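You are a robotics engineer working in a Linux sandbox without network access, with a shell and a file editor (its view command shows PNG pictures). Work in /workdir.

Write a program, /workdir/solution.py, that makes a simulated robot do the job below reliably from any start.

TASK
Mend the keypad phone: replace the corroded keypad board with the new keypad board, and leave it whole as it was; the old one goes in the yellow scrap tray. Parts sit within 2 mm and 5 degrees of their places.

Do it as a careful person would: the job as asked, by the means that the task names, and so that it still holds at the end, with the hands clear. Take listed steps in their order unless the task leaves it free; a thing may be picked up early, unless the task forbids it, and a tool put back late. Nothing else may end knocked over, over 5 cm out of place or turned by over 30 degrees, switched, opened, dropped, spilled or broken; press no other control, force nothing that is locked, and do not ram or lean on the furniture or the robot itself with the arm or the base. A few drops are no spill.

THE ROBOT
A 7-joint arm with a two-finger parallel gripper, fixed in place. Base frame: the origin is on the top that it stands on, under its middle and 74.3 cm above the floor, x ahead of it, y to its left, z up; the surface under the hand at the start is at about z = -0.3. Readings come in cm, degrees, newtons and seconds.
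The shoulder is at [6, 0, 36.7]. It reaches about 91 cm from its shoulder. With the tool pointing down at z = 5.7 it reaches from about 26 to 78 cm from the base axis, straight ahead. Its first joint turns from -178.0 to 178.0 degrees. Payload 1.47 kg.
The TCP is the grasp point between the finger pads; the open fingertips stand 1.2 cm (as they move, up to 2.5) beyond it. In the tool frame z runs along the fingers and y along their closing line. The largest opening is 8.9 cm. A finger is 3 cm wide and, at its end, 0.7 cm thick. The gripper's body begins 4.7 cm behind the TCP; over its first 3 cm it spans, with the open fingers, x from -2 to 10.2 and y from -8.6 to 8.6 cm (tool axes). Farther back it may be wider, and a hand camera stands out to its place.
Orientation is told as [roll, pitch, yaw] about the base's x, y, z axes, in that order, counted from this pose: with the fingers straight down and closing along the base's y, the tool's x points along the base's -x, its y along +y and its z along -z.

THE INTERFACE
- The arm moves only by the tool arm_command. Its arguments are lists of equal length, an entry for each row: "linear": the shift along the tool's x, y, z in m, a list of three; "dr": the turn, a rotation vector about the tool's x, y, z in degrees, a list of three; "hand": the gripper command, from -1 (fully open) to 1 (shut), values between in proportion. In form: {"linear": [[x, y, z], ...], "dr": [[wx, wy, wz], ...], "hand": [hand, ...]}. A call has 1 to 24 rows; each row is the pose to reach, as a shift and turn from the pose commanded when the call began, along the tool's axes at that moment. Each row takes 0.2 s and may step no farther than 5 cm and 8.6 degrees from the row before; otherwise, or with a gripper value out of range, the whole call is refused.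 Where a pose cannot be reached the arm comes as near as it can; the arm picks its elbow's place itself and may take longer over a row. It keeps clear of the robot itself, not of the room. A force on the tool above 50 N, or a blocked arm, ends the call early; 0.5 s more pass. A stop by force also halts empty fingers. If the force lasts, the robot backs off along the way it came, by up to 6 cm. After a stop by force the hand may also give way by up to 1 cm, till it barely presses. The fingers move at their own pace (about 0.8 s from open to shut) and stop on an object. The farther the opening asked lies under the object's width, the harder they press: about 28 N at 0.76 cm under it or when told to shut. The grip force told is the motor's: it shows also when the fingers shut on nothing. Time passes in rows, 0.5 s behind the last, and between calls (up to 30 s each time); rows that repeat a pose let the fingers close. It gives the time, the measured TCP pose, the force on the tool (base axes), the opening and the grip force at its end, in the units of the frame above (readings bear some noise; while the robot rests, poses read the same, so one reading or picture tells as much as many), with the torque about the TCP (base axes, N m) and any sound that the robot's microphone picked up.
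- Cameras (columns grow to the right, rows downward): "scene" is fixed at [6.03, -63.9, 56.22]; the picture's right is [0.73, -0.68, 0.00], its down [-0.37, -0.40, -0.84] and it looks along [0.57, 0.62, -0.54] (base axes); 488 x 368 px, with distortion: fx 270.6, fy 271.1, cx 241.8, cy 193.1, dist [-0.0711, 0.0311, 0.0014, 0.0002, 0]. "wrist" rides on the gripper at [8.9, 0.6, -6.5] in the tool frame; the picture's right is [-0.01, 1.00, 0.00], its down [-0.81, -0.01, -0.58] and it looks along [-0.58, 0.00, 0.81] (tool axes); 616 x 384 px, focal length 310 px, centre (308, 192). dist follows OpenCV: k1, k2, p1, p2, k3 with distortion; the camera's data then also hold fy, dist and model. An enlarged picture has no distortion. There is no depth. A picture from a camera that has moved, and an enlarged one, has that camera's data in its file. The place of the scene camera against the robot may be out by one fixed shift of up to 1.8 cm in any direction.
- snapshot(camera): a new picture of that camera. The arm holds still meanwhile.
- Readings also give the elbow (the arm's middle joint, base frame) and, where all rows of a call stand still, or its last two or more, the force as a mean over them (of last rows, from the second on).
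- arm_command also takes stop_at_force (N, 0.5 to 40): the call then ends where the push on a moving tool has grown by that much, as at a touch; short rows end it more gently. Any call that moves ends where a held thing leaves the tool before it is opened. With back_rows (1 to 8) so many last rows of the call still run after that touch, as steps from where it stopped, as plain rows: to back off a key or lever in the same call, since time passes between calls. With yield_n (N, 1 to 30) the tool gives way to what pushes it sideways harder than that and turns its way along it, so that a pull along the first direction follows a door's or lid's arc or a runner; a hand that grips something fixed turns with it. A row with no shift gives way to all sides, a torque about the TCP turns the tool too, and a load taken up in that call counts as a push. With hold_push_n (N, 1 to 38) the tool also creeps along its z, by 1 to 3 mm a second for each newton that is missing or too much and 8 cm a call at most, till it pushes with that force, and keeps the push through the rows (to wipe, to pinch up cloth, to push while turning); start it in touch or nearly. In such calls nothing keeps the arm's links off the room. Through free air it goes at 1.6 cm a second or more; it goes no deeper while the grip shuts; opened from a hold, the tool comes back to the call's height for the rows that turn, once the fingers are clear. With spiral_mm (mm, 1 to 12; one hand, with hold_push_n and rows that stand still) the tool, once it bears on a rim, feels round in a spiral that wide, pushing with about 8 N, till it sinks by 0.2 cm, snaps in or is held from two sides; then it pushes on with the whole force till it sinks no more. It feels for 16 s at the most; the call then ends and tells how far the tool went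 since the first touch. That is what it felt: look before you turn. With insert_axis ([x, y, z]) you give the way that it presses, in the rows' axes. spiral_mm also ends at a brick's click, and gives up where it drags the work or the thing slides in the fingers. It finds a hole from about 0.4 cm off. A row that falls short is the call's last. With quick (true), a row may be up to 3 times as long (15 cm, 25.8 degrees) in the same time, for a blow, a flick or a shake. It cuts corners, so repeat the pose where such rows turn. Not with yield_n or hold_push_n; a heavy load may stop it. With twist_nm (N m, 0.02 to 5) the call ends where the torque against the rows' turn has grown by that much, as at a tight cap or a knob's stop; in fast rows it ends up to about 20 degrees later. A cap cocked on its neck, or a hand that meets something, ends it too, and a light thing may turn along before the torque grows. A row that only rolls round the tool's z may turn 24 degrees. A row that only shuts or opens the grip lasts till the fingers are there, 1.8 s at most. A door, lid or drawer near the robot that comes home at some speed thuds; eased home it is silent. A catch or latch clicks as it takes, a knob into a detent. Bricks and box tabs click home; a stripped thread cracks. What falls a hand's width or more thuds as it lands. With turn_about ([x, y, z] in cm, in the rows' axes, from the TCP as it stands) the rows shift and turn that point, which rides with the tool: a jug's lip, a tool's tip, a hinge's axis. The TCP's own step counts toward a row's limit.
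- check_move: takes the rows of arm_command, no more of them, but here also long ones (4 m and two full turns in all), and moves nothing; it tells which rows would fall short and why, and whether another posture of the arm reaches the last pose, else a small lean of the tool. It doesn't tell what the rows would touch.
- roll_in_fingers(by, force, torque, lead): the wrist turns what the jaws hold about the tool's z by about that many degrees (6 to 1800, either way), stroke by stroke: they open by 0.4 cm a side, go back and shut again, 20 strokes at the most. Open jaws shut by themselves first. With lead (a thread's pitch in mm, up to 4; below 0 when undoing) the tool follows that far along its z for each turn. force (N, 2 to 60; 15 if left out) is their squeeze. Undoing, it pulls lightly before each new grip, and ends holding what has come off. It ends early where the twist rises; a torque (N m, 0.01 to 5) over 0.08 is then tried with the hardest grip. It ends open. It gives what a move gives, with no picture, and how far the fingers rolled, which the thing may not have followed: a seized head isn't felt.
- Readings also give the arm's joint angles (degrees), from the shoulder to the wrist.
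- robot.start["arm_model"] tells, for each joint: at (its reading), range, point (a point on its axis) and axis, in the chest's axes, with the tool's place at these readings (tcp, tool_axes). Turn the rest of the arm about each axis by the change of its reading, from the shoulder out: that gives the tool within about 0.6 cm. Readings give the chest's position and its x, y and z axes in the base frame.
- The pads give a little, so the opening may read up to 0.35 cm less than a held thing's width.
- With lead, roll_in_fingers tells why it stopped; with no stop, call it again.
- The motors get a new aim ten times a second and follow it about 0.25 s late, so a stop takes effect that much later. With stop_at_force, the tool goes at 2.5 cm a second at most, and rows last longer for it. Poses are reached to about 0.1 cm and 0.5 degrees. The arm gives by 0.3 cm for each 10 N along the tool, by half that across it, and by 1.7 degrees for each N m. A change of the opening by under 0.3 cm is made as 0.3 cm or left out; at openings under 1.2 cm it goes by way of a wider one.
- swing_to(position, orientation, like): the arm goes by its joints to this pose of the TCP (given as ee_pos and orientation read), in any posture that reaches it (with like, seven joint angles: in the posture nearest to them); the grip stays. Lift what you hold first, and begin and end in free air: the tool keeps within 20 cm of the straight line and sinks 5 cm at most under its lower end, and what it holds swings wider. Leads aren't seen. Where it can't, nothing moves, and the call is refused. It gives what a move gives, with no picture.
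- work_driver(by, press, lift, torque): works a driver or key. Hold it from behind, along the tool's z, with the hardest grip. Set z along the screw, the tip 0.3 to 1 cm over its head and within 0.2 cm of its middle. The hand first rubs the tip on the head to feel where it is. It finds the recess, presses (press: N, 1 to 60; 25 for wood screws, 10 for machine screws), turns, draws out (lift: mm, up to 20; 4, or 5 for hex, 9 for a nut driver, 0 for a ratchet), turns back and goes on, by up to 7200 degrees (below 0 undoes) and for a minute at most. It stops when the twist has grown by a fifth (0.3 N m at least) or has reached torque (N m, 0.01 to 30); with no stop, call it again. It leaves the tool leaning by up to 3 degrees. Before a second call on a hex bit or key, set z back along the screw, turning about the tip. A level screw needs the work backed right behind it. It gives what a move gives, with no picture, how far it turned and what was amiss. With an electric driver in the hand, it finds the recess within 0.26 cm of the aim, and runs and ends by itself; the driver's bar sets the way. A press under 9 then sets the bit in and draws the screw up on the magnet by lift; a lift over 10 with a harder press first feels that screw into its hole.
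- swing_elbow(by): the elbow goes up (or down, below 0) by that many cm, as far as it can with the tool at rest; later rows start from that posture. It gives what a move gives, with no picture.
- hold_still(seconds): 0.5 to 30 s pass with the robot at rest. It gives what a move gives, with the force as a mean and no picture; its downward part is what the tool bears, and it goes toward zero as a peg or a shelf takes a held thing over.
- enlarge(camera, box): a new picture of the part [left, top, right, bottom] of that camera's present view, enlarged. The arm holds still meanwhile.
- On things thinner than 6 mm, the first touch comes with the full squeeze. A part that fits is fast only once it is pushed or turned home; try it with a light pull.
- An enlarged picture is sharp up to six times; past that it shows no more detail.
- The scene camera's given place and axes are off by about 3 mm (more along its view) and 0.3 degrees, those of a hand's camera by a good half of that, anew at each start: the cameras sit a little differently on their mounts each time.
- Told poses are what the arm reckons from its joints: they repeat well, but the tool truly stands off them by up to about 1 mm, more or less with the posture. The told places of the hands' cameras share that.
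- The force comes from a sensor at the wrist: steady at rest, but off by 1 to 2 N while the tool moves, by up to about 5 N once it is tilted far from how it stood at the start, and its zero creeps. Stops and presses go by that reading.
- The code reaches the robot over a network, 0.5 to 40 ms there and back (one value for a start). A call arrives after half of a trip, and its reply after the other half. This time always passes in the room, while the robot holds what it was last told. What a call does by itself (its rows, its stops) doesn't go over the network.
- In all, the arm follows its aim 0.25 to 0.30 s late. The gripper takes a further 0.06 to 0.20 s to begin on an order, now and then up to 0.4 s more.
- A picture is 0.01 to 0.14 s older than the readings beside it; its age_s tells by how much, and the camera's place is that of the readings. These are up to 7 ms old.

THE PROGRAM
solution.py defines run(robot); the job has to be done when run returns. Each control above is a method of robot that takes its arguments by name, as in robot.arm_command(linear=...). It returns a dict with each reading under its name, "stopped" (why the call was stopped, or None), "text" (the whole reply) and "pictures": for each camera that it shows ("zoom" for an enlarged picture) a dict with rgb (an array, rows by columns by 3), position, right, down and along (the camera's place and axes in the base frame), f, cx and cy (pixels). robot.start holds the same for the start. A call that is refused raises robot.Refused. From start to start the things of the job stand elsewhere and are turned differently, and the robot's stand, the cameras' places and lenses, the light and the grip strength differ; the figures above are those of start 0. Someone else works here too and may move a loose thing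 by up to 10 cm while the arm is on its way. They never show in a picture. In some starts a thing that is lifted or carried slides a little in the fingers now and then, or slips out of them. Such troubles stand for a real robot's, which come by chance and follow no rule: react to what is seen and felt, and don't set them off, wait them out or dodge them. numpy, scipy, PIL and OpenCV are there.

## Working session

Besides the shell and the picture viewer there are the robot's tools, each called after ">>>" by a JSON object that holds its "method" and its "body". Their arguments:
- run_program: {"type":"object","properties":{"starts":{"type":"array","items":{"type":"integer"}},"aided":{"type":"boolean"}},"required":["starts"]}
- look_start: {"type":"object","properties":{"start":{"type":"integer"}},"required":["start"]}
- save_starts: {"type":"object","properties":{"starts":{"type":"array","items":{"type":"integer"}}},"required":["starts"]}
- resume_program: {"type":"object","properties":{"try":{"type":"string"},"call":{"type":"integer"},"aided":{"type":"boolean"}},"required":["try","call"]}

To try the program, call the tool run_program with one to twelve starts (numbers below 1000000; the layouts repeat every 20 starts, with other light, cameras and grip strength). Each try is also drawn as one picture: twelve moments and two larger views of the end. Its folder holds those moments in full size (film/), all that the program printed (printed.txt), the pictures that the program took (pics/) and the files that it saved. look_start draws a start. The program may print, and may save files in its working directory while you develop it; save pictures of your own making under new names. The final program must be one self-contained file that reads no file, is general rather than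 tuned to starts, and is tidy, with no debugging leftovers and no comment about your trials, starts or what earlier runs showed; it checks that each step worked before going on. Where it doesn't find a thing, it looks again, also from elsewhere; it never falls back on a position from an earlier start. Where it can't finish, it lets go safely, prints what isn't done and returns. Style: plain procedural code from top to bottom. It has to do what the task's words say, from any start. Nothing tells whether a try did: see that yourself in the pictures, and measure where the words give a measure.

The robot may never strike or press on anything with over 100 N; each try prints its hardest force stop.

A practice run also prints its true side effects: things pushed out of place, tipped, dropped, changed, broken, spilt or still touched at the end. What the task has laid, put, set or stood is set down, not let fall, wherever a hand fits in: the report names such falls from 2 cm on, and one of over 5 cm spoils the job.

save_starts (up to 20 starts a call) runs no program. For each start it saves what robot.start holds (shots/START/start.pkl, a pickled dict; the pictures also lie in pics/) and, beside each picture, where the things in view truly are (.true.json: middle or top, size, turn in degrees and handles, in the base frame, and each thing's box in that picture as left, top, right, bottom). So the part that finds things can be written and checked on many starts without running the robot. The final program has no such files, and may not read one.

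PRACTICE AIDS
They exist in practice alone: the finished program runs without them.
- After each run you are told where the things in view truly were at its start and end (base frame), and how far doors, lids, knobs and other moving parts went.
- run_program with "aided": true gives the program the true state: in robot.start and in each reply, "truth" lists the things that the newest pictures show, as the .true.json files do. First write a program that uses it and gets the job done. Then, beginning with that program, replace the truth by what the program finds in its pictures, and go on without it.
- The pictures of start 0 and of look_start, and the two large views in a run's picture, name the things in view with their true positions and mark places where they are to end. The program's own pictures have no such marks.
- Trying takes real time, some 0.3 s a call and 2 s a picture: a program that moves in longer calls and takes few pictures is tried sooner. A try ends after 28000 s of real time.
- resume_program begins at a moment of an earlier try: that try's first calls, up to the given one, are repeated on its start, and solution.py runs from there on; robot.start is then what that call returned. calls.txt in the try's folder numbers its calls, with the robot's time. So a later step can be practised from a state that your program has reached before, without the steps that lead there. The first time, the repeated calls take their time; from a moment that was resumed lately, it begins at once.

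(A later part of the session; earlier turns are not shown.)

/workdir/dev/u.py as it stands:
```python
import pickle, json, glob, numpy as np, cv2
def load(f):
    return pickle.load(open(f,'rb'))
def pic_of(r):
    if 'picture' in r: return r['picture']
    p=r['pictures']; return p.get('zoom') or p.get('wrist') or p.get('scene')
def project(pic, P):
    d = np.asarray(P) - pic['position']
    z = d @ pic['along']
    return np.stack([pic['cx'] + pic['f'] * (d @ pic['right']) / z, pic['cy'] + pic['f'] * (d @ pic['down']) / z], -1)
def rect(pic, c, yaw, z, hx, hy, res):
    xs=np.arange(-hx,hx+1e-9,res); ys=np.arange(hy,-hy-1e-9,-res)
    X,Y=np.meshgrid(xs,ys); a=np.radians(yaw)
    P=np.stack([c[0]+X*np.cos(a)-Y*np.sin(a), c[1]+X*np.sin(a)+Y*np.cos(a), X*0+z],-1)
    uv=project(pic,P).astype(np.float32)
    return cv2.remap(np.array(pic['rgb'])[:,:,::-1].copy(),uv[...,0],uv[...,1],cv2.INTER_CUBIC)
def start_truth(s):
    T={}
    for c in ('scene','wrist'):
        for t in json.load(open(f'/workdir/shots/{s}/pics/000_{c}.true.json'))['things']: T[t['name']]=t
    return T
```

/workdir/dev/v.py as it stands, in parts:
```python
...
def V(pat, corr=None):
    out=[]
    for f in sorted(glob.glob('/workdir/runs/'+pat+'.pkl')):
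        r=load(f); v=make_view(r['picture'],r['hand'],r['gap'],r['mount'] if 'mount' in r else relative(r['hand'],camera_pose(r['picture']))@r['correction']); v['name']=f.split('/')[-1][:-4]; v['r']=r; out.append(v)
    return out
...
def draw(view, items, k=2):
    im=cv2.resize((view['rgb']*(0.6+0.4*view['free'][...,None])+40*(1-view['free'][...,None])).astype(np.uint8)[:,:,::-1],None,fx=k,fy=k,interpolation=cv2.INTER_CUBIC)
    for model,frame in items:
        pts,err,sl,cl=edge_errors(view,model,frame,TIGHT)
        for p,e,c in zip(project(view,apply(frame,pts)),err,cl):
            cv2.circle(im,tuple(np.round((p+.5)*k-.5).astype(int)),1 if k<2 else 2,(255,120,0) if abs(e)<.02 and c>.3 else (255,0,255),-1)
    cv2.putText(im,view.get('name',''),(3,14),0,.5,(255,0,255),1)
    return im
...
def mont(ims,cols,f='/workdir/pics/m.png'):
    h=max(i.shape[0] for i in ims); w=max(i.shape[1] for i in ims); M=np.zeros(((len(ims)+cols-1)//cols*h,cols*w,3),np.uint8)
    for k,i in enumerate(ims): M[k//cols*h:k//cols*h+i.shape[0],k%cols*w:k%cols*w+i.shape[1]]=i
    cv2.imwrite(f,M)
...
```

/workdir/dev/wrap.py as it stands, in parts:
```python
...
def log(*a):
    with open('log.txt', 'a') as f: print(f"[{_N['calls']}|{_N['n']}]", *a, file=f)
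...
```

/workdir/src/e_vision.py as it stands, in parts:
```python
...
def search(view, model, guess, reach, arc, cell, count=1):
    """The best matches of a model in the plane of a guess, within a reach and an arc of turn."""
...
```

>>> {"method": "run_program", "body": {"starts": [309,310,311,312,313,314,317,318,301,304,308,325], "aided": true}}

```text
start 309: the program ran to its end; ended at 1238 s after 972 calls; force stops 0; side effects: none; picture: runs/053_start309/film.png
truly, at the start (base frame, cm): new keypad board middle [32.2, -7.2, 1.4], turned -137.0 degrees; rubber keymat middle [41.2, 6.9, 2.9], turned -137.0 degrees; red front shell middle [43.2, 8.8, 2.6], turned -137.0 degrees; yellow scrap tray top [24.6, 10.4, 0.4], turned -156.0 degrees; spare parts mat middle [57.7, 21.2, 0.6], turned -137.0 degrees; yellow scrap tray middle [24.6, 10.4, 1.1], turned -156.0 degrees; keypad phone leaflet middle [59.8, -12.7, 13.9], turned -135.0 degrees; camera bezel middle [67.6, 31.2, 1.3], turned -137.0 degrees; circuit board mat middle [34.6, -9.7, 0.5], turned -137.0 degrees; vibration motor middle [61.9, 40.9, 1.4], turned -137.0 degrees; copper heat plate middle [71.9, 26.2, 1.3], turned -137.0 degrees
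truly, at the end (base frame, cm): rubber keymat middle [41.2, 6.9, 2.9], turned -136.0 degrees; red front shell middle [43.2, 8.8, 2.6], turned -137.0 degrees; corroded keypad board middle [24.8, 10.2, 0.6], turned -156.0 degrees; yellow scrap tray top [24.6, 10.4, 0.4], turned -156.0 degrees; yellow scrap tray middle [24.6, 10.4, 1.1], turned -156.0 degrees; circuit board mat middle [34.6, -9.7, 0.5], turned -137.0 degrees; keypad phone leaflet middle [59.8, -12.7, 13.9], turned -135.0 degrees; spare parts mat middle [57.7, 21.2, 0.6], turned -137.0 degrees; camera bezel middle [67.6, 31.2, 1.3], turned -137.0 degrees
The phone is mended and the corroded board is in the scrap tray.

start 310: the program ran to its end; ended at 1277 s after 1048 calls; force stops 0; side effects: none; picture: runs/053_start310/film.png
truly, at the start (base frame, cm): new keypad board middle [32.6, 2.7, 0.7], turned -127.0 degrees; rubber keymat middle [41.6, 17.3, 1.9], turned -130.0 degrees; red front shell middle [43.2, 19.3, 1.6], turned -130.0 degrees; yellow scrap tray top [20.7, 18.7, -0.4], turned -162.0 degrees; spare parts mat middle [56.1, 33.3, -0.2], turned -130.0 degrees; camera bezel middle [64.7, 44.3, 0.6], turned -130.0 degrees; vibration motor middle [58.7, 52.6, 0.7], turned -130.0 degrees; yellow scrap tray middle [20.7, 18.7, 0.3], turned -162.0 degrees; copper heat plate middle [69.0, 40.3, 0.6], turned -130.0 degrees; small camera module middle [64.3, 51.9, 0.7], turned -130.0 degrees; loudspeaker box middle [68.3, 48.7, 0.7], turned -130.0 degrees; keypad phone leaflet middle [63.5, 2.7, 12.1], turned -129.0 degrees; earpiece speaker middle [62.5, 57.2, 0.7], turned -130.0 degrees; small parts mat middle [68.5, 48.4, -0.1], turned -130.0 degrees; narrow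 cover plate middle [72.2, 44.2, 0.6], turned -130.0 degrees
truly, at the end (base frame, cm): rubber keymat middle [41.5, 17.4, 1.9], turned -130.0 degrees; red front shell middle [43.2, 19.3, 1.6], turned -130.0 degrees; corroded keypad board middle [20.7, 18.7, -0.2], turned -162.0 degrees; yellow scrap tray top [20.7, 18.7, -0.4], turned -162.0 degrees; circuit board mat middle [35.5, 0.5, -0.1], turned -127.0 degrees; keypad phone leaflet middle [63.5, 2.7, 12.1], turned -129.0 degrees; yellow scrap tray middle [20.7, 18.7, 0.3], turned -162.0 degrees; spare parts mat middle [56.1, 33.3, -0.2], turned -130.0 degrees; camera bezel middle [64.7, 44.3, 0.6], turned -130.0 degrees; copper heat plate middle [69.0, 40.3, 0.6], turned -130.0 degrees
The phone is mended and the corroded board is in the scrap tray.

start 311: the program ran to its end; ended at 1621 s after 1251 calls; force stops 0; side effects: none; picture: runs/053_start311/film.png
truly, at the start (base frame, cm): new keypad board middle [36.2, -2.9, 1.3], turned -141.0 degrees; rubber keymat middle [46.6, 13.1, 2.9], turned -134.0 degrees; red front shell middle [48.6, 15.1, 2.6], turned -134.0 degrees; yellow scrap tray top [32.9, 20.3, 0.3], turned -136.0 degrees; yellow scrap tray middle [32.9, 20.3, 1.1], turned -136.0 degrees; spare parts mat middle [62.5, 28.1, 0.5], turned -134.0 degrees; circuit board mat middle [38.3, -5.5, 0.5], turned -141.0 degrees; camera bezel middle [72.0, 38.6, 1.2], turned -134.0 degrees
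truly, at the end (base frame, cm): rubber keymat middle [46.6, 13.1, 2.9], turned -134.0 degrees; red front shell middle [48.6, 15.1, 2.6], turned -134.0 degrees; corroded keypad board middle [33.1, 20.2, 0.6], turned -136.0 degrees; yellow scrap tray top [32.9, 20.3, 0.3], turned -136.0 degrees; yellow scrap tray middle [32.9, 20.3, 1.1], turned -136.0 degrees; circuit board mat middle [38.3, -5.5, 0.5], turned -141.0 degrees; spare parts mat middle [62.5, 28.1, 0.5], turned -134.0 degrees; keypad phone leaflet middle [74.0, 1.8, 14.0], turned -136.0 degrees; camera bezel middle [72.0, 38.6, 1.2], turned -134.0 degrees; copper heat plate middle [76.4, 33.9, 1.2], turned -134.0 degrees
The phone is mended and the corroded board is in the scrap tray.

start 312: the program ran to its end; ended at 1105 s after 876 calls; force stops 0; side effects: none; picture: runs/053_start312/film.png
truly, at the start (base frame, cm): new keypad board middle [42.3, -1.8, 1.4], turned -137.0 degrees; rubber keymat middle [52.3, 10.8, 2.6], turned -136.0 degrees; red front shell middle [54.1, 12.6, 2.3], turned -136.0 degrees; yellow scrap tray top [28.5, 9.0, 0.2], turned -140.0 degrees; circuit board mat middle [44.7, -4.4, 0.5], turned -137.0 degrees; keypad phone leaflet middle [69.9, -7.9, 12.2], turned -137.0 degrees; yellow scrap tray middle [28.5, 9.0, 0.9], turned -140.0 degrees
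truly, at the end (base frame, cm): rubber keymat middle [52.3, 10.8, 2.6], turned -136.0 degrees; red front shell middle [54.1, 12.6, 2.3], turned -136.0 degrees; corroded keypad board middle [28.6, 9.2, 0.5], turned -140.0 degrees; yellow scrap tray top [28.5, 9.1, 0.2], turned -140.0 degrees; circuit board mat middle [44.7, -4.4, 0.5], turned -137.0 degrees; keypad phone leaflet middle [69.9, -7.9, 12.2], turned -137.0 degrees; yellow scrap tray middle [28.5, 9.1, 0.9], turned -140.0 degrees; spare parts mat middle [68.4, 25.2, 0.5], turned -136.0 degrees
The phone is mended and the corroded board is in the scrap tray.

start 313: the program ran to its end; ended at 1226 s after 976 calls; force stops 0; side effects: none; picture: runs/053_start313/film.png
truly, at the start (base frame, cm): new keypad board middle [36.3, -1.9, 0.8], turned -138.0 degrees; rubber keymat middle [47.6, 17.2, 2.2], turned -131.0 degrees; red front shell middle [49.4, 19.3, 1.9], turned -131.0 degrees; yellow scrap tray top [27.5, 11.4, -0.3], turned -131.0 degrees; spare parts mat middle [62.7, 33.0, 0.0], turned -131.0 degrees; yellow scrap tray middle [27.5, 11.4, 0.4], turned -131.0 degrees; keypad phone leaflet middle [70.0, 1.3, 12.6], turned -131.0 degrees; camera bezel middle [71.8, 43.9, 0.5], turned -131.0 degrees; vibration motor middle [66.1, 52.2, 0.6], turned -131.0 degrees; copper heat plate middle [76.0, 39.9, 0.5], turned -131.0 degrees; circuit board mat middle [38.5, -4.4, 0.0], turned -138.0 degrees; small parts mat middle [75.6, 47.6, -0.1], turned -131.0 degrees; narrow cover plate middle [79.1, 43.5, 0.5], turned -131.0 degrees
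truly, at the end (base frame, cm): rubber keymat middle [47.6, 17.2, 2.2], turned -131.0 degrees; red front shell middle [49.4, 19.3, 1.9], turned -131.0 degrees; corroded keypad board middle [27.4, 11.5, 0.0], turned -131.0 degrees; yellow scrap tray top [27.5, 11.4, -0.3], turned -131.0 degrees; yellow scrap tray middle [27.5, 11.4, 0.4], turned -131.0 degrees; keypad phone leaflet middle [70.0, 1.3, 12.6], turned -131.0 degrees; circuit board mat middle [38.5, -4.4, 0.0], turned -138.0 degrees; spare parts mat middle [62.7, 33.0, 0.0], turned -131.0 degrees
The phone is mended and the corroded board is in the scrap tray.

start 314: the program ran to its end; ended at 1080 s after 874 calls; force stops 0; side effects: none; picture: runs/053_start314/film.png
truly, at the start (base frame, cm): new keypad board middle [36.8, 6.7, 0.6], turned -128.0 degrees; rubber keymat middle [43.4, 20.9, 2.1], turned -130.0 degrees; red front shell middle [45.2, 23.1, 1.8], turned -130.0 degrees; yellow scrap tray top [26.1, 12.5, -0.5], turned -135.0 degrees; keypad phone leaflet middle [68.4, 8.0, 13.5], turned -130.0 degrees; circuit board mat middle [39.6, 4.4, -0.3], turned -128.0 degrees; yellow scrap tray middle [26.1, 12.5, 0.2], turned -135.0 degrees; spare parts mat middle [58.2, 37.0, -0.3], turned -130.0 degrees
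truly, at the end (base frame, cm): rubber keymat middle [43.4, 20.9, 2.1], turned -130.0 degrees; red front shell middle [45.2, 23.1, 1.8], turned -130.0 degrees; corroded keypad board middle [26.1, 12.4, -0.2], turned -135.0 degrees; yellow scrap tray top [26.1, 12.6, -0.5], turned -135.0 degrees; circuit board mat middle [39.6, 4.4, -0.3], turned -128.0 degrees; yellow scrap tray middle [26.1, 12.6, 0.2], turned -135.0 degrees; keypad phone leaflet middle [68.4, 8.0, 13.5], turned -130.0 degrees; spare parts mat middle [58.2, 37.0, -0.3], turned -130.0 degrees; camera bezel middle [66.9, 47.9, 0.4], turned -130.0 degrees; copper heat plate middle [71.3, 43.8, 0.4], turned -130.0 degrees
The phone is mended and the corroded board is in the scrap tray.

start 317: the program ran to its end; ended at 1261 s after 1015 calls; force stops 0; side effects: none; picture: runs/053_start317/film.png
truly, at the start (base frame, cm): new keypad board middle [38.5, -0.3, 0.5], turned -133.0 degrees; rubber keymat middle [47.8, 11.9, 1.9], turned -136.0 degrees; red front shell middle [49.7, 13.8, 1.6], turned -136.0 degrees; yellow scrap tray top [31.9, 19.5, -0.6], turned -118.0 degrees; yellow scrap tray middle [31.9, 19.5, 0.1], turned -118.0 degrees; circuit board mat middle [41.0, -2.6, -0.4], turned -133.0 degrees; spare parts mat middle [64.2, 26.1, -0.4], turned -136.0 degrees; keypad phone leaflet middle [64.2, -9.7, 12.8], turned -135.0 degrees
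truly, at the end (base frame, cm): new keypad board middle [38.5, -0.3, 0.5], turned -133.0 degrees; oblong earpiece middle [52.4, 18.0, 1.8], turned -126.0 degrees; small display middle [44.7, 26.3, -0.8], turned -137.0 degrees; white dome sheet middle [61.3, 23.8, 0.2], turned -137.0 degrees; rubber keymat middle [66.7, 29.0, 0.4], turned -137.0 degrees; red front shell middle [69.7, 20.3, 0.6], turned -136.0 degrees; corroded keypad board middle [49.7, 13.8, 1.7], turned -137.0 degrees; yellow scrap tray top [31.9, 19.5, -0.6], turned -118.0 degrees; spare parts mat middle [64.2, 26.1, -0.4], turned -136.0 degrees; yellow scrap tray middle [31.9, 19.5, 0.1], turned -118.0 degrees; circuit board mat middle [41.0, -2.6, -0.4], turned -133.0 degrees; small parts mat middle [78.3, 39.6, -0.4], turned -136.0 degrees; narrow cover plate middle [82.1, 34.5, 0.2], turned -136.0 degrees; keypad phone leaflet middle [64.2, -9.7, 12.8], turned -135.0 degrees; charging board middle [81.7, 43.4, 0.3], turned -136.0 degrees; link ribbon middle [86.7, 30.8, 0.4], turned -136.0 degrees
Stopped: the earpiece was not found. Not done: take the phone apart, scrap the old board, rebuild it on the new board, close the shell.

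start 318: the program ran to its end; ended at 1232 s after 972 calls; force stops 0; side effects: none; picture: runs/053_start318/film.png
truly, at the start (base frame, cm): new keypad board middle [29.7, -3.9, 1.3], turned -155.0 degrees; rubber keymat middle [47.3, 8.6, 2.8], turned -139.0 degrees; red front shell middle [49.5, 10.5, 2.5], turned -139.0 degrees; yellow scrap tray top [37.4, 16.3, 0.2], turned -125.0 degrees; yellow scrap tray middle [37.4, 16.3, 0.9], turned -125.0 degrees; spare parts mat middle [64.5, 22.1, 0.4], turned -139.0 degrees; vibration motor middle [69.9, 41.2, 1.2], turned -139.0 degrees; camera bezel middle [74.8, 31.5, 1.1], turned -139.0 degrees
truly, at the end (base frame, cm): rubber keymat middle [47.3, 8.6, 2.8], turned -139.0 degrees; red front shell middle [49.5, 10.5, 2.5], turned -139.0 degrees; corroded keypad board middle [37.3, 16.2, 0.4], turned -125.0 degrees; yellow scrap tray top [37.4, 16.3, 0.2], turned -125.0 degrees; yellow scrap tray middle [37.4, 16.3, 0.9], turned -125.0 degrees; keypad phone leaflet middle [66.9, -10.0, 12.2], turned -140.0 degrees; circuit board mat middle [31.2, -7.3, 0.4], turned -155.0 degrees; spare parts mat middle [64.5, 22.1, 0.4], turned -139.0 degrees; camera bezel middle [74.8, 31.5, 1.1], turned -139.0 degrees; copper heat plate middle [78.7, 26.6, 1.1], turned -139.0 degrees
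The phone is mended and the corroded board is in the scrap tray.

start 301: the program ran to its end; ended at 1119 s after 889 calls; force stops 0; side effects: none; picture: runs/053_start301/film.png
truly, at the start (base frame, cm): new keypad board middle [42.1, 1.3, 1.2], turned -133.0 degrees; rubber keymat middle [50.7, 17.9, 2.7], turned -128.0 degrees; red front shell middle [52.4, 20.2, 2.4], turned -128.0 degrees; yellow scrap tray top [35.1, 20.5, 0.1], turned -151.0 degrees; circuit board mat middle [44.7, -1.2, 0.4], turned -133.0 degrees; keypad phone leaflet middle [72.6, 2.3, 12.5], turned -129.0 degrees; yellow scrap tray middle [35.1, 20.5, 0.9], turned -151.0 degrees
truly, at the end (base frame, cm): rubber keymat middle [50.7, 17.9, 2.7], turned -128.0 degrees; red front shell middle [52.4, 20.2, 2.4], turned -128.0 degrees; corroded keypad board middle [35.1, 20.3, 0.4], turned -152.0 degrees; yellow scrap tray top [35.2, 20.5, 0.1], turned -151.0 degrees; yellow scrap tray middle [35.2, 20.5, 0.9], turned -151.0 degrees; circuit board mat middle [44.7, -1.2, 0.4], turned -133.0 degrees; keypad phone leaflet middle [72.6, 2.3, 12.5], turned -129.0 degrees; spare parts mat middle [65.0, 34.5, 0.4], turned -128.0 degrees
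The phone is mended and the corroded board is in the scrap tray.

start 304: the program ran to its end; ended at 1170 s after 880 calls; force stops 0; side effects: none; picture: runs/053_start304/film.png
truly, at the start (base frame, cm): new keypad board middle [68.7, 28.7, 0.9], turned -1.0 degrees; rubber keymat middle [48.3, 24.7, 2.4], turned -1.0 degrees; red front shell middle [45.6, 24.7, 2.1], turned -1.0 degrees; yellow scrap tray top [60.2, 16.4, 0.0], turned 10.0 degrees; yellow scrap tray middle [60.2, 16.4, 0.6], turned 10.0 degrees
truly, at the end (base frame, cm): rubber keymat middle [48.3, 24.7, 2.3], turned -1.0 degrees; red front shell middle [45.6, 24.7, 2.1], turned -1.0 degrees; corroded keypad board middle [60.3, 16.4, 0.2], turned 11.0 degrees; yellow scrap tray top [60.2, 16.4, 0.0], turned 10.0 degrees; yellow scrap tray middle [60.2, 16.4, 0.7], turned 10.0 degrees; circuit board mat middle [68.8, 32.4, 0.2], turned -1.0 degrees; keypad phone leaflet middle [48.0, 52.2, 12.0], turned -1.0 degrees; spare parts mat middle [26.6, 25.9, 0.2], turned -1.0 degrees; camera bezel middle [12.2, 25.9, 1.0], turned -1.0 degrees; copper heat plate middle [12.6, 32.4, 0.9], turned -1.0 degrees
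The phone is mended and the corroded board is in the scrap tray.

start 308: the program ran to its end; ended at 1136 s after 846 calls; force stops 0; side effects: none; picture: runs/053_start308/film.png
truly, at the start (base frame, cm): new keypad board middle [64.9, 32.1, 1.1], turned 8.0 degrees; rubber keymat middle [47.8, 26.5, 2.5], turned 3.0 degrees; red front shell middle [45.0, 26.4, 2.2], turned 3.0 degrees; yellow scrap tray top [63.7, 10.3, 0.0], turned 19.0 degrees; yellow scrap tray middle [63.7, 10.3, 0.7], turned 19.0 degrees
truly, at the end (base frame, cm): rubber keymat middle [47.8, 26.5, 2.5], turned 3.0 degrees; red front shell middle [45.0, 26.4, 2.2], turned 3.0 degrees; corroded keypad board middle [63.9, 10.4, 0.3], turned 19.0 degrees; yellow scrap tray top [63.7, 10.3, 0.0], turned 19.0 degrees; circuit board mat middle [64.5, 35.3, 0.3], turned 8.0 degrees; keypad phone leaflet middle [43.6, 53.1, 12.4], turned 2.0 degrees; yellow scrap tray middle [63.7, 10.3, 0.7], turned 19.0 degrees; spare parts mat middle [25.9, 26.5, 0.2], turned 3.0 degrees
The phone is mended and the corroded board is in the scrap tray.

start 325: the program ran to its end; ended at 1516 s after 1183 calls; force stops 0; side effects: none; picture: runs/053_start325/film.png
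truly, at the start (base frame, cm): new keypad board middle [36.7, 3.0, 1.2], turned -132.0 degrees; rubber keymat middle [47.5, 17.8, 2.4], turned -134.0 degrees; red front shell middle [49.3, 19.6, 2.1], turned -134.0 degrees; yellow scrap tray top [29.6, 29.8, 0.1], turned -161.0 degrees; circuit board mat middle [39.5, 0.5, 0.4], turned -132.0 degrees; yellow scrap tray middle [29.6, 29.8, 0.8], turned -161.0 degrees; keypad phone leaflet middle [70.3, 2.1, 13.8], turned -135.0 degrees
truly, at the end (base frame, cm): rubber keymat middle [47.5, 17.8, 2.4], turned -133.0 degrees; red front shell middle [49.3, 19.6, 2.1], turned -135.0 degrees; corroded keypad board middle [29.5, 29.8, 0.3], turned -161.0 degrees; yellow scrap tray top [29.6, 29.9, 0.1], turned -161.0 degrees; circuit board mat middle [39.5, 0.5, 0.4], turned -132.0 degrees; keypad phone leaflet middle [70.3, 2.1, 13.8], turned -135.0 degrees; yellow scrap tray middle [29.6, 29.9, 0.8], turned -161.0 degrees; spare parts mat middle [63.3, 32.5, 0.4], turned -134.0 degrees
The phone is mended and the corroded board is in the scrap tray.
```

```bash
cd /workdir; dev/S 053; cp -r src dev/src_v5; bash dev/L 053_start317 | awk '/TRANSFER display rest 1/{p=1} p{print}' | cut -c1-170 | head -90
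```

```text
053_start301 fron>1 keym>1 dome>2 disp>1 earp>1 old>1 new<1 earp<1 disp<1 dome<1 keym<1 fron<1 P12:0.16 P20:0.17 P28:0.03 | The phone is mended and the corroded board i
053_start304 REACH fron>1 keym>1 dome>2 disp>1 earp>1 old>1 REACH new<1 earp<1 disp<1 dome<1 keym<1 fron<1 P12:0.13 P20:0.11 P28:0.01 | The phone is mended and the corroded board i
053_start308 REACH REACH SOUGHT fron>1 keym>1 dome>2 disp>1 earp>1 old>1 new<1 earp<1 disp<1 dome<1 keym<1 fron<1 P12:0.10 P20:0.11 P28:-0.03 | The phone is mended and the corroded board i
053_start309 fron>1 keym>1 dome>2 SLIP disp>1 earp>1 old>1 new<1 earp<1 disp<1 dome<1 SLIP SOUGHT keym<2 fron<1 P12:0.12 P20:0.11 P28:0.00 | The phone is mended and the corroded board i
053_start310 fron>1 keym>1 dome>3 disp>1 earp>1 old>1 new<1 SOUGHT earp<1 disp<1 dome<1 keym<1 fron<1 P12:0.11 P20:0.12 P28:-0.03 | The phone is mended and the corroded board i
053_start311 fron>1 keym>1 dome>2 disp>1 earp>1 SLIP DRAG DRAG DRAG DRAG DRAG old>7 new<1 earp<1 SOUGHT disp<3 dome<1 keym<1 fron<1 P12:0.11 P20:0.11 P28:0.00 | The phone is mended and the corroded board i
053_start312 fron>1 keym>1 dome>2 disp>1 earp>1 old>1 new<1 earp<1 disp<1 dome<1 keym<1 fron<1 P12:0.13 P20:0.12 P28:-0.01 | The phone is mended and the corroded board i
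053_start313 fron>1 keym>1 dome>2 disp>1 earp>1 old>1 new<1 SOUGHT earp<1 disp<1 dome<1 keym<1 fron<1 P12:0.10 P20:0.10 P28:-0.04 | The phone is mended and the corroded board i
053_start314 fron>1 keym>1 dome>2 disp>1 earp>1 old>1 new<1 earp<1 disp<1 dome<1 keym<1 fron<1 P12:0.12 P20:0.00 | The phone is mended and the corroded board i
053_start317 fron>1 keym>1 dome>2 disp>1 SLIP | Stopped: the earpiece was not found. Not don
053_start318 fron>1 keym>1 dome>2 disp>1 earp>1 old>1 new<1 earp<1 disp<1 dome<3 keym<1 fron<1 P12:0.11 P20:0.13 P28:-0.01 | The phone is mended and the corroded board i
053_start325 fron>1 keym>2 SOUGHT dome>6 disp>4 earp>1 old>1 new<1 earp<1 disp<1 dome<1 keym<1 fron<1 P12:0.09 P20:-0.03 | The phone is mended and the corroded board i
[322|67] TRANSFER display rest 1 [.028 -.042 -.002 -.228 . .] True
[331|70] measure earpiece 3 [-.002 -.052 .052 -.134] .76 free [-.024 -.053 .064 .095 3.048 .123] .76 bow .0
[331|70] measure earpiece 3 [-.013 -.059 .05 .093] .78 free [-.017 -.052 .043 .541 2.827 1.257] .78 bow .0
[331|70] measure earpiece 3 [-.488 -.034 .237 .176] .59 free [-.057 -.041 -.091 .732 1.637 1.199] .66 bow .0
[331|70] LOCATE earpiece [-.002 -.052 .052 -.134 . .] .76 True .3
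[331|70] TRUE oblong earpiece [53.1, 17.0, 1.7] [.6, 1.4, .3] -136.0 0 [1.6, 1.9]
[331|70] TRANSFER earpiece rest 0 [.365 7.448 2.542 -.134 . .] False
[338|70] miss [.024 .021 -.007 .014 -. .203] [27.0, 39.3, -6.3, 111.5, -.3, 39.5, -21.2]
[339|70] grip .078 -.002 [52.5, 16.47, 4.52] [.2, -10.9, -136.8] F [-.1, -.5, -.5] gap 1.32 grip 16.7 []
[342|71] measure earpiece 1 [.002 .02 -. .095] .95 free [.053 .022 -.043 .108 .676 .038] .97 bow .0
[342|71] below 0
[342|71] up [52.49, 16.49, 5.6] [.2, -10.9, -136.8] F [-.3, -.2, -.4] gap 1.32 grip 16.3 []
[342|71] TRUE oblong earpiece [53.1, 17.0, 2.8] [.6, 1.4, .3] -137.0 0 [2.6, 3.0]
[343|71] STOPPED [51.14, 17.97, 5.33] [.1, -11.2, -136.8] F [-.3, .0, -.1] gap 1.12 grip .0 ['stopped in row 3: the held thing left the tool; th']
[343|71] CARRY STOPPED
[343|71] TRUE oblong earpiece [52.4, 18.0, 1.8] [.6, 1.4, .3] -126.0 174 [1.6, 2.0]
[345|72] measure earpiece 1 [.065 .426 . 1.234] .37 free [-.1 .416 .14 1.436 -1.894 -2.49] .39 bow .0
[345|72] below 0
[356|75] measure earpiece 3 [-.456 .709 .181 3.19] .21 free [-.412 .727 .183 .22 -8.148 2.198] .3 bow .0
[356|75] measure earpiece 3 [-.42 .773 .028 .484] .29 free [-.411 .767 .033 .055 -4.422 .227] .3 bow .0
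[356|75] measure earpiece 3 [-.138 .415 -.214 -.03] .27 free [-.151 .754 -.183 .872 .377 -1.884] .31 bow .0
[356|75] LOCATE earpiece [-.42 .773 .028 .484 -. .] .25 False .3
[356|75] TRUE oblong earpiece [52.4, 18.0, 1.8] [.6, 1.4, .3] -126.0 174 [1.6, 2.0]
[366|79] candidate False .7 .75 [52.376 18.175 .561 -133.878 . .]
[366|79] candidate True .3 .72 [54.022 16.803 .561 -136.781 . .]
[366|79] candidate False .7 .72 [50.722 11.737 .561 144.832 . .]
[366|79] candidate False .7 .7 [55.6 16.673 .561 -52.588 . .]
[366|79] candidate False .7 .7 [47.803 14.97 .561 -61.297 . .]
[387|89] triangulated False .7 [53.2 19.041 2.947 -134.794 .682 .589] .51
[387|89] triangulated True .3 [54.053 16.978 1.174 -136.541 -19.657 .696] .53
[387|89] triangulated True .3 [50.644 12. .851 133.1 -.654 1.417] .48
[387|89] triangulated False .7 [55.268 15.929 -.883 -47.354 -5.716 -7.871] .5
[387|89] triangulated True .3 [48.729 15.785 2.502 -47.083 -4.71 -.858] .46
[396|92] measure earpiece 3 [.013 .03 -.115 .067] .33 free [.118 .027 -.122 -.264 -30.072 .929] .4 bow .0
[396|92] measure earpiece 3 [.813 -.614 .063 -.075] .53 free [.813 -.614 .062 -.034 .569 -.007] .53 bow .0
[396|92] measure earpiece 3 [-.166 .006 -.105 -.162] .39 free [-.166 .011 -.177 -.378 12.365 -.693] .44 bow .0
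[405|95] measure earpiece 3 [.285 .045 -.017 6.05] .34 free [.287 .043 -.021 6.402 .217 .929] .34 bow .0
[405|95] measure earpiece 3 [.306 .037 -.054 4.929] .48 free [.309 .047 -.068 5.152 .649 .006] .48 bow .0
[405|95] measure earpiece 3 [.323 -.114 .12 4.416] .44 free [.211 -.004 -.128 -1.907 -2.979 -3.441] .5 bow .0
[414|98] measure earpiece 3 [.703 -.912 .064 .329] .34 free [.686 -.91 .081 .737 2.188 .732] .36 bow .0
[414|98] measure earpiece 3 [.218 -.575 -.047 1.898] .28 free [.206 -.575 -.012 1.915 .542 .823] .3 bow .0
[414|98] measure earpiece 3 [-.462 -.808 .012 5.474] .29 free [-.46 -.843 -.007 7.634 1.91 -2.466] .3 bow .0
[424|101] measure earpiece 3 [-.113 .858 -.223 .262] .37 free [-.09 .865 -.224 .319 -4.782 .054] .41 bow .0
[424|101] measure earpiece 3 [.634 .407 .089 -1.055] .41 free [.638 .405 .085 -1.281 -.704 -.146] .41 bow .0
[424|101] measure earpiece 3 [.781 .408 -.237 -.406] .42 free [.827 .404 -.252 -1.921 -3.8 .149] .44 bow .0
[434|104] measure earpiece 3 [.093 -.604 .082 .023] .35 free [.091 -.651 .118 1.367 -7.619 -2.391] .38 bow .0
[434|104] measure earpiece 3 [.072 .252 .078 -.207] .34 free [.049 .248 .18 .321 .312 .724] .46 bow .0
[434|104] measure earpiece 3 [.123 .287 .068 -.013] .44 free [.127 .301 .039 .26 3.894 .015] .45 bow .0
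[444|108] candidate False .7 .78 [52.347 18.103 .561 -133.878 . .]
[444|108] candidate False .7 .72 [52.908 19.662 .561 133.219 . .]
[444|108] candidate False .7 .7 [50.662 11.636 .561 147.735 . .]
[444|108] candidate True .3 .7 [54.025 16.761 .561 -139.594 . .]
[444|108] candidate False .7 .68 [47.714 14.9 .561 -67.104 . .]
[465|118] triangulated False .7 [53.17 19.313 2.965 -132.792 -1.111 -4.56] .49
[465|118] triangulated False .7 [53.426 20.36 2.186 134.048 3.299 -5.059] .45
[465|118] triangulated False .7 [50.606 11.713 .464 136.414 3.241 -9.741] .41
[465|118] triangulated True .3 [54.059 16.794 .847 -136.974 -2.012 -1.478] .39
[465|118] triangulated True .3 [47.844 15.052 .731 -48.687 4.589 -6.041] .48
[474|121] measure earpiece 3 [.456 .174 .008 3.663] .33 free [-.134 .267 .016 -4.36 7.248 -.276] .35 bow .0
[474|121] measure earpiece 3 [.487 .015 -.013 -2.824] .46 free [.465 .192 -.055 2.809 4.565 .571] .48 bow .0
[474|121] measure earpiece 3 [.463 -.064 .189 2.] .46 free [.492 -.052 .164 2.564 -2.34 .85] .49 bow .0
[483|124] measure earpiece 3 [-.002 .552 .088 1.841] .33 free [.003 .56 .032 1.265 6.964 -.514] .38 bow .0
[483|124] measure earpiece 3 [.06 .581 -.108 2.011] .33 free [.053 .628 -.115 2.317 2.051 .332] .33 bow .0
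[483|124] measure earpiece 3 [.349 .322 .232 1.979] .49 free [.351 .32 .24 1.763 -2.239 .031] .51 bow .0
[493|127] measure earpiece 3 [-1.009 .744 .273 -.444] .23 free [-1.06 .729 .355 -.38 -.366 .633] .24 bow .0
[493|127] measure earpiece 3 [-1.033 .742 .279 -.544] .31 free [-1.036 .744 .281 -.345 .401 .788] .31 bow .0
[493|127] measure earpiece 3 [-.847 .767 -.236 -.499] .33 free [-.848 .771 -.235 -.464 .062 .372] .33 bow .0
[502|130] measure earpiece 3 [.137 .334 .062 -3.268] .4 free [.145 .33 .08 -3.276 -4.402 -.076] .43 bow .0
[502|130] measure earpiece 3 [.137 .654 .055 -3.07] .33 free [.138 .665 .085 -3.082 -4.778 .137] .35 bow .0
[502|130] measure earpiece 3 [.09 .863 .215 -3.023] .37 free [.529 -.736 .015 -3.334 -8.07 -.512] .44 bow .0
[511|133] measure earpiece 3 [-.07 -.091 .07 .407] .35 free [-.086 -.101 .198 .695 -11.712 .924] .4 bow .0
[511|133] measure earpiece 3 [-.099 .667 .094 -.1] .45 free [-.1 .676 .1 .323 .047 2.048] .44 bow .0
[511|133] measure earpiece 3 [-.259 .735 .116 .473] .43 free [-.255 .755 .072 .445 5.024 1.048] .51 bow .0
[531|142] candidate True .3 .82 [55.692 29.405 .561 -133.969 . .]
[531|142] candidate False .7 .75 [52.395 18.179 .561 -133.878 . .]
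[531|142] candidate False .7 .73 [64.389 18.819 .561 136.122 . .]
[531|142] candidate False .7 .72 [55.564 16.668 .561 133.219 . .]
[531|142] candidate True .3 .7 [44.619 11.467 .561 133.219 . .]
[552|152] triangulated True .3 [55.524 29.485 -.092 -133.098 5.162 2.809] .41
[552|152] triangulated False .7 [53.189 19.001 2.902 -135.851 -.599 .766] .52
[552|152] triangulated False .7 [64.461 18.603 -.463 134.089 8.246 -.339] .42
[552|152] triangulated False .7 [55.233 15.83 -1.103 132.233 2.866 6.076] .48
[552|152] triangulated True .3 [45.03 11.843 1.286 134.67 8.524 2.902] .41
[561|155] measure earpiece 3 [.269 .046 -. 6.892] .35 free [.263 .045 .002 7.781 1.925 1.771] .34 bow .0
[561|155] measure earpiece 3 [.288 .051 -.033 6.201] .47 free [.285 .051 -.031 7.423 .722 1.305] .48 bow .0
[561|155] measure earpiece 3 [.304 -.105 .141 6.175] .41 free [.196 -.007 -.113 -1.267 -2.792 -3.999] .53 bow .0
[570|158] measure earpiece 3 [.724 .557 .128 2.699] .27 free [.715 .809 .131 2.298 -.58 1.037] .3 bow .0
[570|158] measure earpiece 3 [.767 .809 -.159 1.395] .25 free [.781 .811 -.178 2.874 3.599 .955] .26 bow .0
[570|158] measure earpiece 3 [.172 .839 .459 1.479] .26 free [.589 -.878 .547 .448 -.002 -.963] .4 bow .0
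[579|161] measure earpiece 3 [-.68 -.708 .023 -.33] .18 free [-.676 -.706 -.009 -.172 2.038 .319] .18 bow .0
```

```bash
cd /workdir/dev; python - <<'E'
from v import *
ims=[]
for n in (71,73,74,75,80,85):
    w=V(f'053_start317/0{n}_*')[0]
    ims.append(draw(w,[],1))
mont(ims,2)
E
```

```text
(no output)
```

View /workdir/pics/m.png

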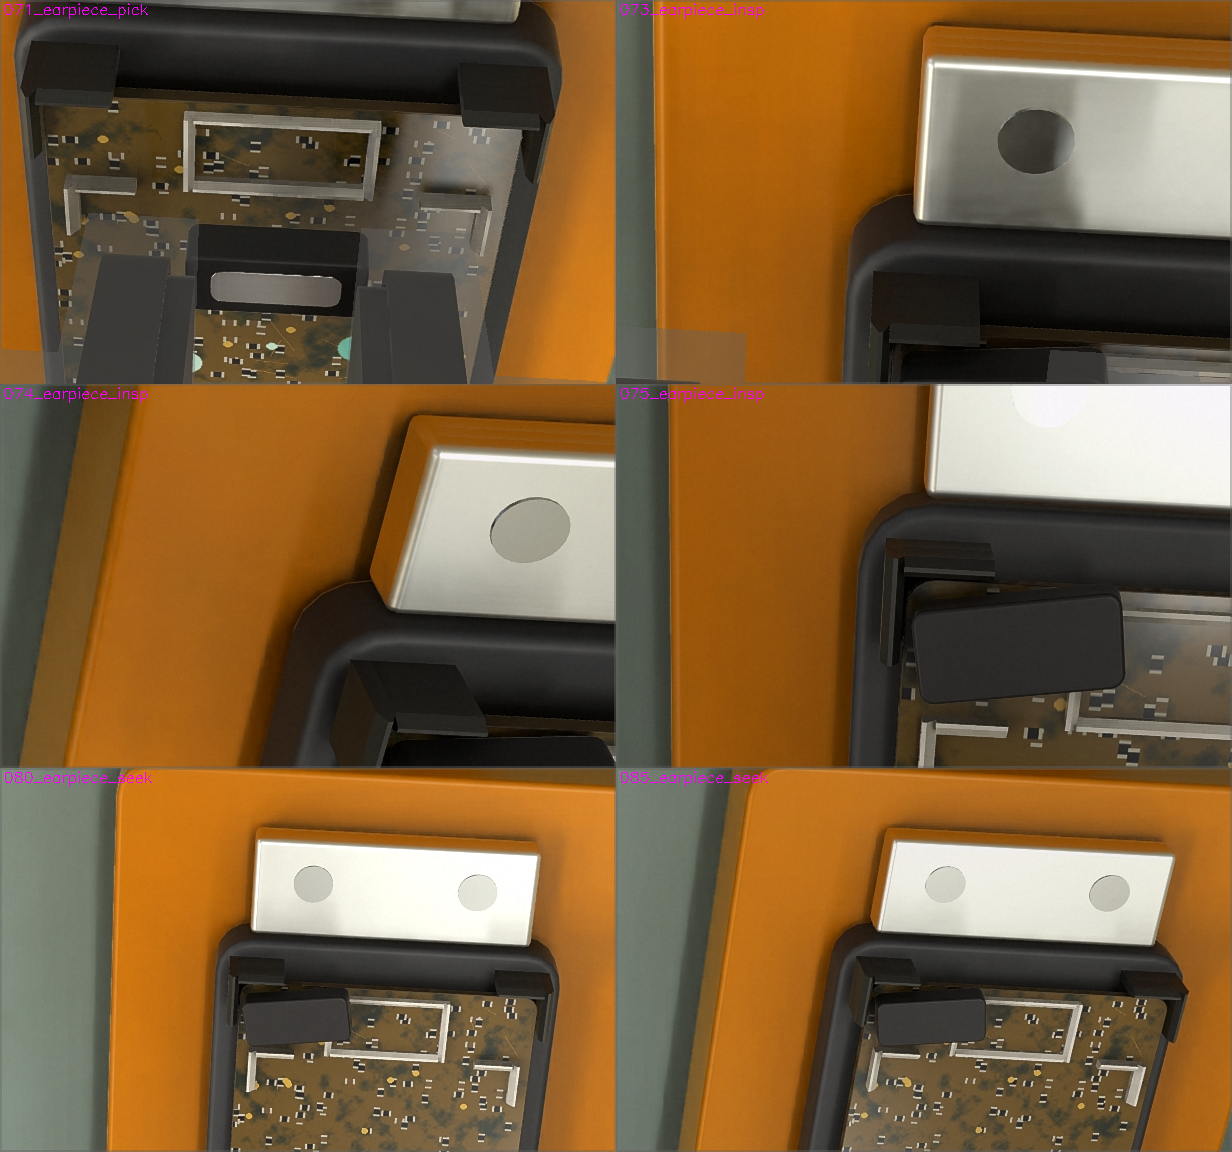

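```bash
cd /workdir; for d in runs/0[3-5]*; do [ -f $d/log.txt ] || continue; if grep -q HARNESS $d/log.txt; then continue; fi; n=$(grep -c 'CARRY STOPPED' $d/log.txt); if [ $n -gt 0 ]; then echo "$d: $(tail -1 $d/printed.txt | cut -c1-30)"; bash dev/L $(basename $d) | grep -B3 -A1 'CARRY STOPPED' | grep -E 'TRUE|STOPPED \[' | sed 's/F \[.*gap/gap/; s/: the held.*//' | cut -c1-130 | tail -2; fi; done; echo; ls runs | sed 's/_.*//' | uniq -c | tail -24 | tr '\n' ' '; cat dev/m.py
```

```text
runs/042_start16: Stopped: the earpiece was not 
[416|100] STOPPED [43.17, -2.99, 3.97] [-.1, -11.2, -43.5] gap .99 grip .1 ['stopped in row 4
[416|100] TRUE oblong earpiece [41.7, -2.3, .1] [.6, 1.3, .3] -102.0 180 [-.1, .3]
runs/042_start2: Stopped: the old board was not
[511|109] STOPPED [34.65, 10.15, 6.49] [.0, .0, -129.0] gap 3.99 grip .0 ['stopped in row 12
[511|109] TRUE new keypad board [31.5, -3.5, 1.1] [11.0, 4.2, .5] -141.0 0 [.9, 1.4]
runs/042_start4: Stopped: the earpiece was not 
[878|178] STOPPED [35.81, 23.07, 6.27] [-.2, -10.9, -1.6] gap 1.05 grip .1 ['stopped in row 9
[878|178] TRUE oblong earpiece [33.4, 22.2, -.1] [.6, 1.3, .3] 91.0 90 [-.4, .2]
runs/042_start9: The phone is mended and the co
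[618|111] STOPPED [54.15, 28.92, 4.94] [-.1, .1, -137.1] gap 3.25 grip .0 ['stopped in row 1
[618|111] TRUE small display [53.8, 29.2, 1.3] [4.3, 3.5, .3] -137.0 0 [1.1, 1.5]
runs/049_start0: Stopped: the keymat could not 
[194|47] TRUE rubber keymat [48.1, 23.5, 3.6] [4.6, 3.8, .5] -5.0 0 [3.3, 3.8]
[196|47] TRUE rubber keymat [15.0, 27.4, 2.7] [4.6, 3.8, .5] -6.0 0 [2.4, 3.0]
runs/050_start205: The phone is mended and the co
[743|134] STOPPED [43.89, 32.0, 5.06] [.3, -.1, -134.0] gap 2.88 grip .0 ['stopped in row 1
[743|134] TRUE small display [43.6, 32.0, -.1] [3.9, 3.2, .3] -136.0 0 [-.3, .0]
runs/052_start303: The phone is mended and the co
[516|112] STOPPED [48.32, 25.28, 5.54] [-.1, -11.0, -128.5] gap 1.12 grip .1 ['stopped in row 7
[516|112] TRUE oblong earpiece [42.1, 24.7, -.1] [.6, 1.3, .3] -9.0 162 [-.4, .2]
runs/052_start308: The phone is mended and the co
[580|119] STOPPED [45.49, 26.36, 6.24] [-.2, 20.3, -177.1] gap 3.53 grip .0 ['stopped in row 22
[580|119] TRUE new keypad board [46.4, 26.9, 2.5] [10.6, 4.1, .5] 4.0 2 [2.1, 3.0]
runs/053_start309: The phone is mended and the co
[706|138] STOPPED [50.06, 14.98, 5.93] [.3, -.3, -135.6] gap 3.19 grip .0 ['stopped in row 14
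[706|138] TRUE rubber keymat [52.6, 17.2, .9] [4.7, 3.9, .5] -137.0 21 [.0, 1.9]
runs/053_start311: The phone is mended and the co
[429|81] STOPPED [39.14, 18.24, 5.63] [.2, .1, -134.6] gap 3.91 grip .0 ['stopped in row 11
[429|81] TRUE new keypad board [36.2, -2.9, 1.3] [10.9, 4.2, .5] -141.0 0 [1.0, 1.5]
runs/053_start317: Stopped: the earpiece was not 
[343|71] STOPPED [51.14, 17.97, 5.33] [.1, -11.2, -136.8] gap 1.12 grip .0 ['stopped in row 3
[343|71] TRUE oblong earpiece [52.4, 18.0, 1.8] [.6, 1.4, .3] -126.0 174 [1.6, 2.0]

      8 039       7 040       4 041       8 042       1 043       1 044       1 045       1 046       1 047       4 048       8 049      12 050       8 051      12 052      12 053 _SEED=5; _WHO={"keymat":.7,"dome sheet":.7,"front shell":.6}; TRIES=14

import random as _random
_put = put; _DROPS = {}
def put(arm, part, held, goal):
    key = (part['name'], goal); rnd = _random.Random(str((key, round(arm['scale'], 2), _DROPS.get(key, 0), _SEED)))
    if goal in ('seat', 'rest') and _DROPS.get(key, 0) < 1 and rnd.random() < _WHO.get(part['name'], 0):
        _DROPS[key] = _DROPS.get(key, 0) + 1
        cruise = part['cruise'] if place_of(part) else CRUISE
        up = lambda f: raised(f, max(0, arm['phone'][2, 3] + cruise - f[2, 3]))
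        a, b = up(arm['aim']), up(raised(part[goal] @ np.linalg.inv(held), part['depth'] + .55)); k = rnd.uniform(.05, .95)
        glide(arm, a, 1.5); glide(arm, a @ nudge(offset(a, b) * k) @ pose(yaw=rnd.uniform(-15, 15)), 1.5)
        if part['name'] == 'earpiece':
            c = arm['aim'] @ held; glide(arm, raised(c @ pose(pitch=rnd.uniform(-14, 0), roll=rnd.uniform(-15, 15)) @ np.linalg.inv(held), 1.0), 1.5)
        carried = arm['aim'] @ held
        set_gap(arm, part['width'] + .8); log('HARNESS DROP', key, round(k, 2))
        part['at'] = level(carried, table_top(arm)[2, 3] + 0.4) @ pose(rnd.uniform(-2, 2), rnd.uniform(-1, 1))
        return let_go(arm)
    _DROPS[key] = 1
    return _put(arm, part, held, goal)
import time as _time; _T0=_time.time(); _locate=locate
def locate(arm, part):
    if _time.time()-_T0>3300: raise RuntimeError('harness time')
    _locate(arm, part)
```

```bash
cd /workdir; cat dev/slides.py; python - <<'E'
import glob,re,numpy as np
num=lambda s:[float(x) for x in re.findall(r'-?\d+\.?\d*(?:e-?\d+)?',s)]
for d in sorted(glob.glob('/workdir/runs/04[289]*')+glob.glob('/workdir/runs/05*')):
    out=[]
    L=open(d+'/log.txt').read().split('\n')
    for i,l in enumerate(L):
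        m=re.search(r'\|(\d+)\]\s+measure (front shell|display|earpiece|old board|new board) 1 \[(.*?)\] (\S+) free \[(.*?)\] (\S+) bow (\S+)',l)
        if m and 'below' in L[i+1]:
            p,f=num(m[3]),num(m[5])
            if float(m[6])>.6 and (abs(p[0])>.13 or abs(f[4])>3.5) : out.append(f"{m[2]}#{m[1]}{'U' if ' up ' in L[i+2] else 'D'} p{p[0]:+.2f} f{f[0]:+.2f},{f[2]:+.2f},{f[4]:+.1f}")
        if 'left the tool' in l: out.append('LEFT'+l.split(']')[0])
    if out: print(d[-12:],'; '.join(out)[:260])
E
```

```text
import sys,glob,re
import numpy as np
for d in [d for p in sys.argv[1:] for d in sorted(glob.glob(f'/workdir/runs/{p}*'))]:
    L=[l for l in open(d+'/log.txt').read().split('\n') if 'TRUE' not in l and 'below' not in l]; out=[]
    for i,l in enumerate(L):
        if re.search(r'\] up \[',l):
            def g(l):
                m=re.search(r'measure (\w+)[ \w]* 1 \[(.*?)\] ([\d.]+) free \[(.*?)\] ([\d.]+)',l)
                if not m: return None
                a=np.array(m[2].split(),float); b=np.array(m[4].split(),float)
                s=f'{a[0]:.2f}' if float(m[5])<float(m[3])+.06 or np.abs(b[[0,2]]).max()<.12 else f'[{b[0]:.2f} {b[2]:.2f} {b[4]:.0f}d {m[5]}]'
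                return m[1][:4],s.replace('0.','.')
            a=g(L[i-1]); nxt=[x for x in L[i+1:i+4] if 'REACH' not in x]
            if not a or not nxt or a[0] in ('dome',): continue
            b=g(nxt[0]); gap=re.search(r'grip ([\d.]+)',l)[1]
            out.append(f"{a[0]}:{a[1]}>"+(b[1] if b else 'OUT' if 'left' in nxt[0] else 'fail'))
    print(d.split('/')[-1],' '.join(out))
s/042_start1 new board#133U p+0.27 f+0.23,+0.07,+0.4
/042_start16 LEFT[416|100
s/042_start2 LEFT[511|109
s/042_start4 LEFT[360|66; LEFT[456|92; LEFT[653|127; LEFT[878|178
s/042_start9 LEFT[618|111
/048_start16 front shell#58D p-0.18 f+0.03,-0.25,-1.9; LEFT[469|107
s/048_start2 LEFT[1390|353; LEFT[3109|948; earpiece#1109U p-0.19 f-0.06,-0.03,+2.6; earpiece#1110D p+0.16 f+0.13,-0.04,+2.7
s/048_start4 LEFT[272|50; LEFT[516|84
/049_start12 LEFT[848|226; LEFT[1333|380; LEFT[1339|380; LEFT[1342|380
s/049_start2 earpiece#128U p+0.37 f-0.00,-0.04,+2.8; LEFT[751|165
s/049_start4 LEFT[270|50; LEFT[271|50; LEFT[1180|290; new board#291U p+0.25 f+0.04,-0.88,+1.8; LEFT[1273|306; LEFT[1276|306; LEFT[1279|306; LEFT[1282|306
s/049_start6 LEFT[549|104; LEFT[1676|428; LEFT[1726|437; LEFT[1729|437; LEFT[1732|437; LEFT[1735|437
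s/049_start8 display#77U p-0.13 f-0.11,-0.02,-0.5
s/049_start9 earpiece#347U p+0.03 f+0.33,-0.27,-4.2; LEFT[1347|379; LEFT[1440|400; LEFT[1446|400; LEFT[1449|400
050_start200 LEFT[2142|392
050_start203 front shell#30D p-0.17 f+0.03,-0.26,-1.6; LEFT[140|36
050_start205 LEFT[743|134; front shell#179D p-0.18 f+0.03,-0.25,-1.8
050_start206 LEFT[421|88
051_start212 LEFT[178|42
051_start215 LEFT[618|128
051_start217 LEFT[209|44
051_start218 LEFT[732|142
052_start303 front shell#35D p-0.16 f+0.03,-0.23,-1.6; LEFT[516|112
052_start304 LEFT[855|142
052_start308 LEFT[205|43; LEFT[406|79; earpiece#80D p-0.46 f+0.27,-0.64,+2.4; LEFT[580|119
052_start316 earpiece#99U p+0.16 f+0.12,+0.03,+1.1
053_start309 LEFT[319|66; LEFT[706|138
053_start311 LEFT[429|81
053_start317 LEFT[343|71
053_start318 LEFT[266|50
```

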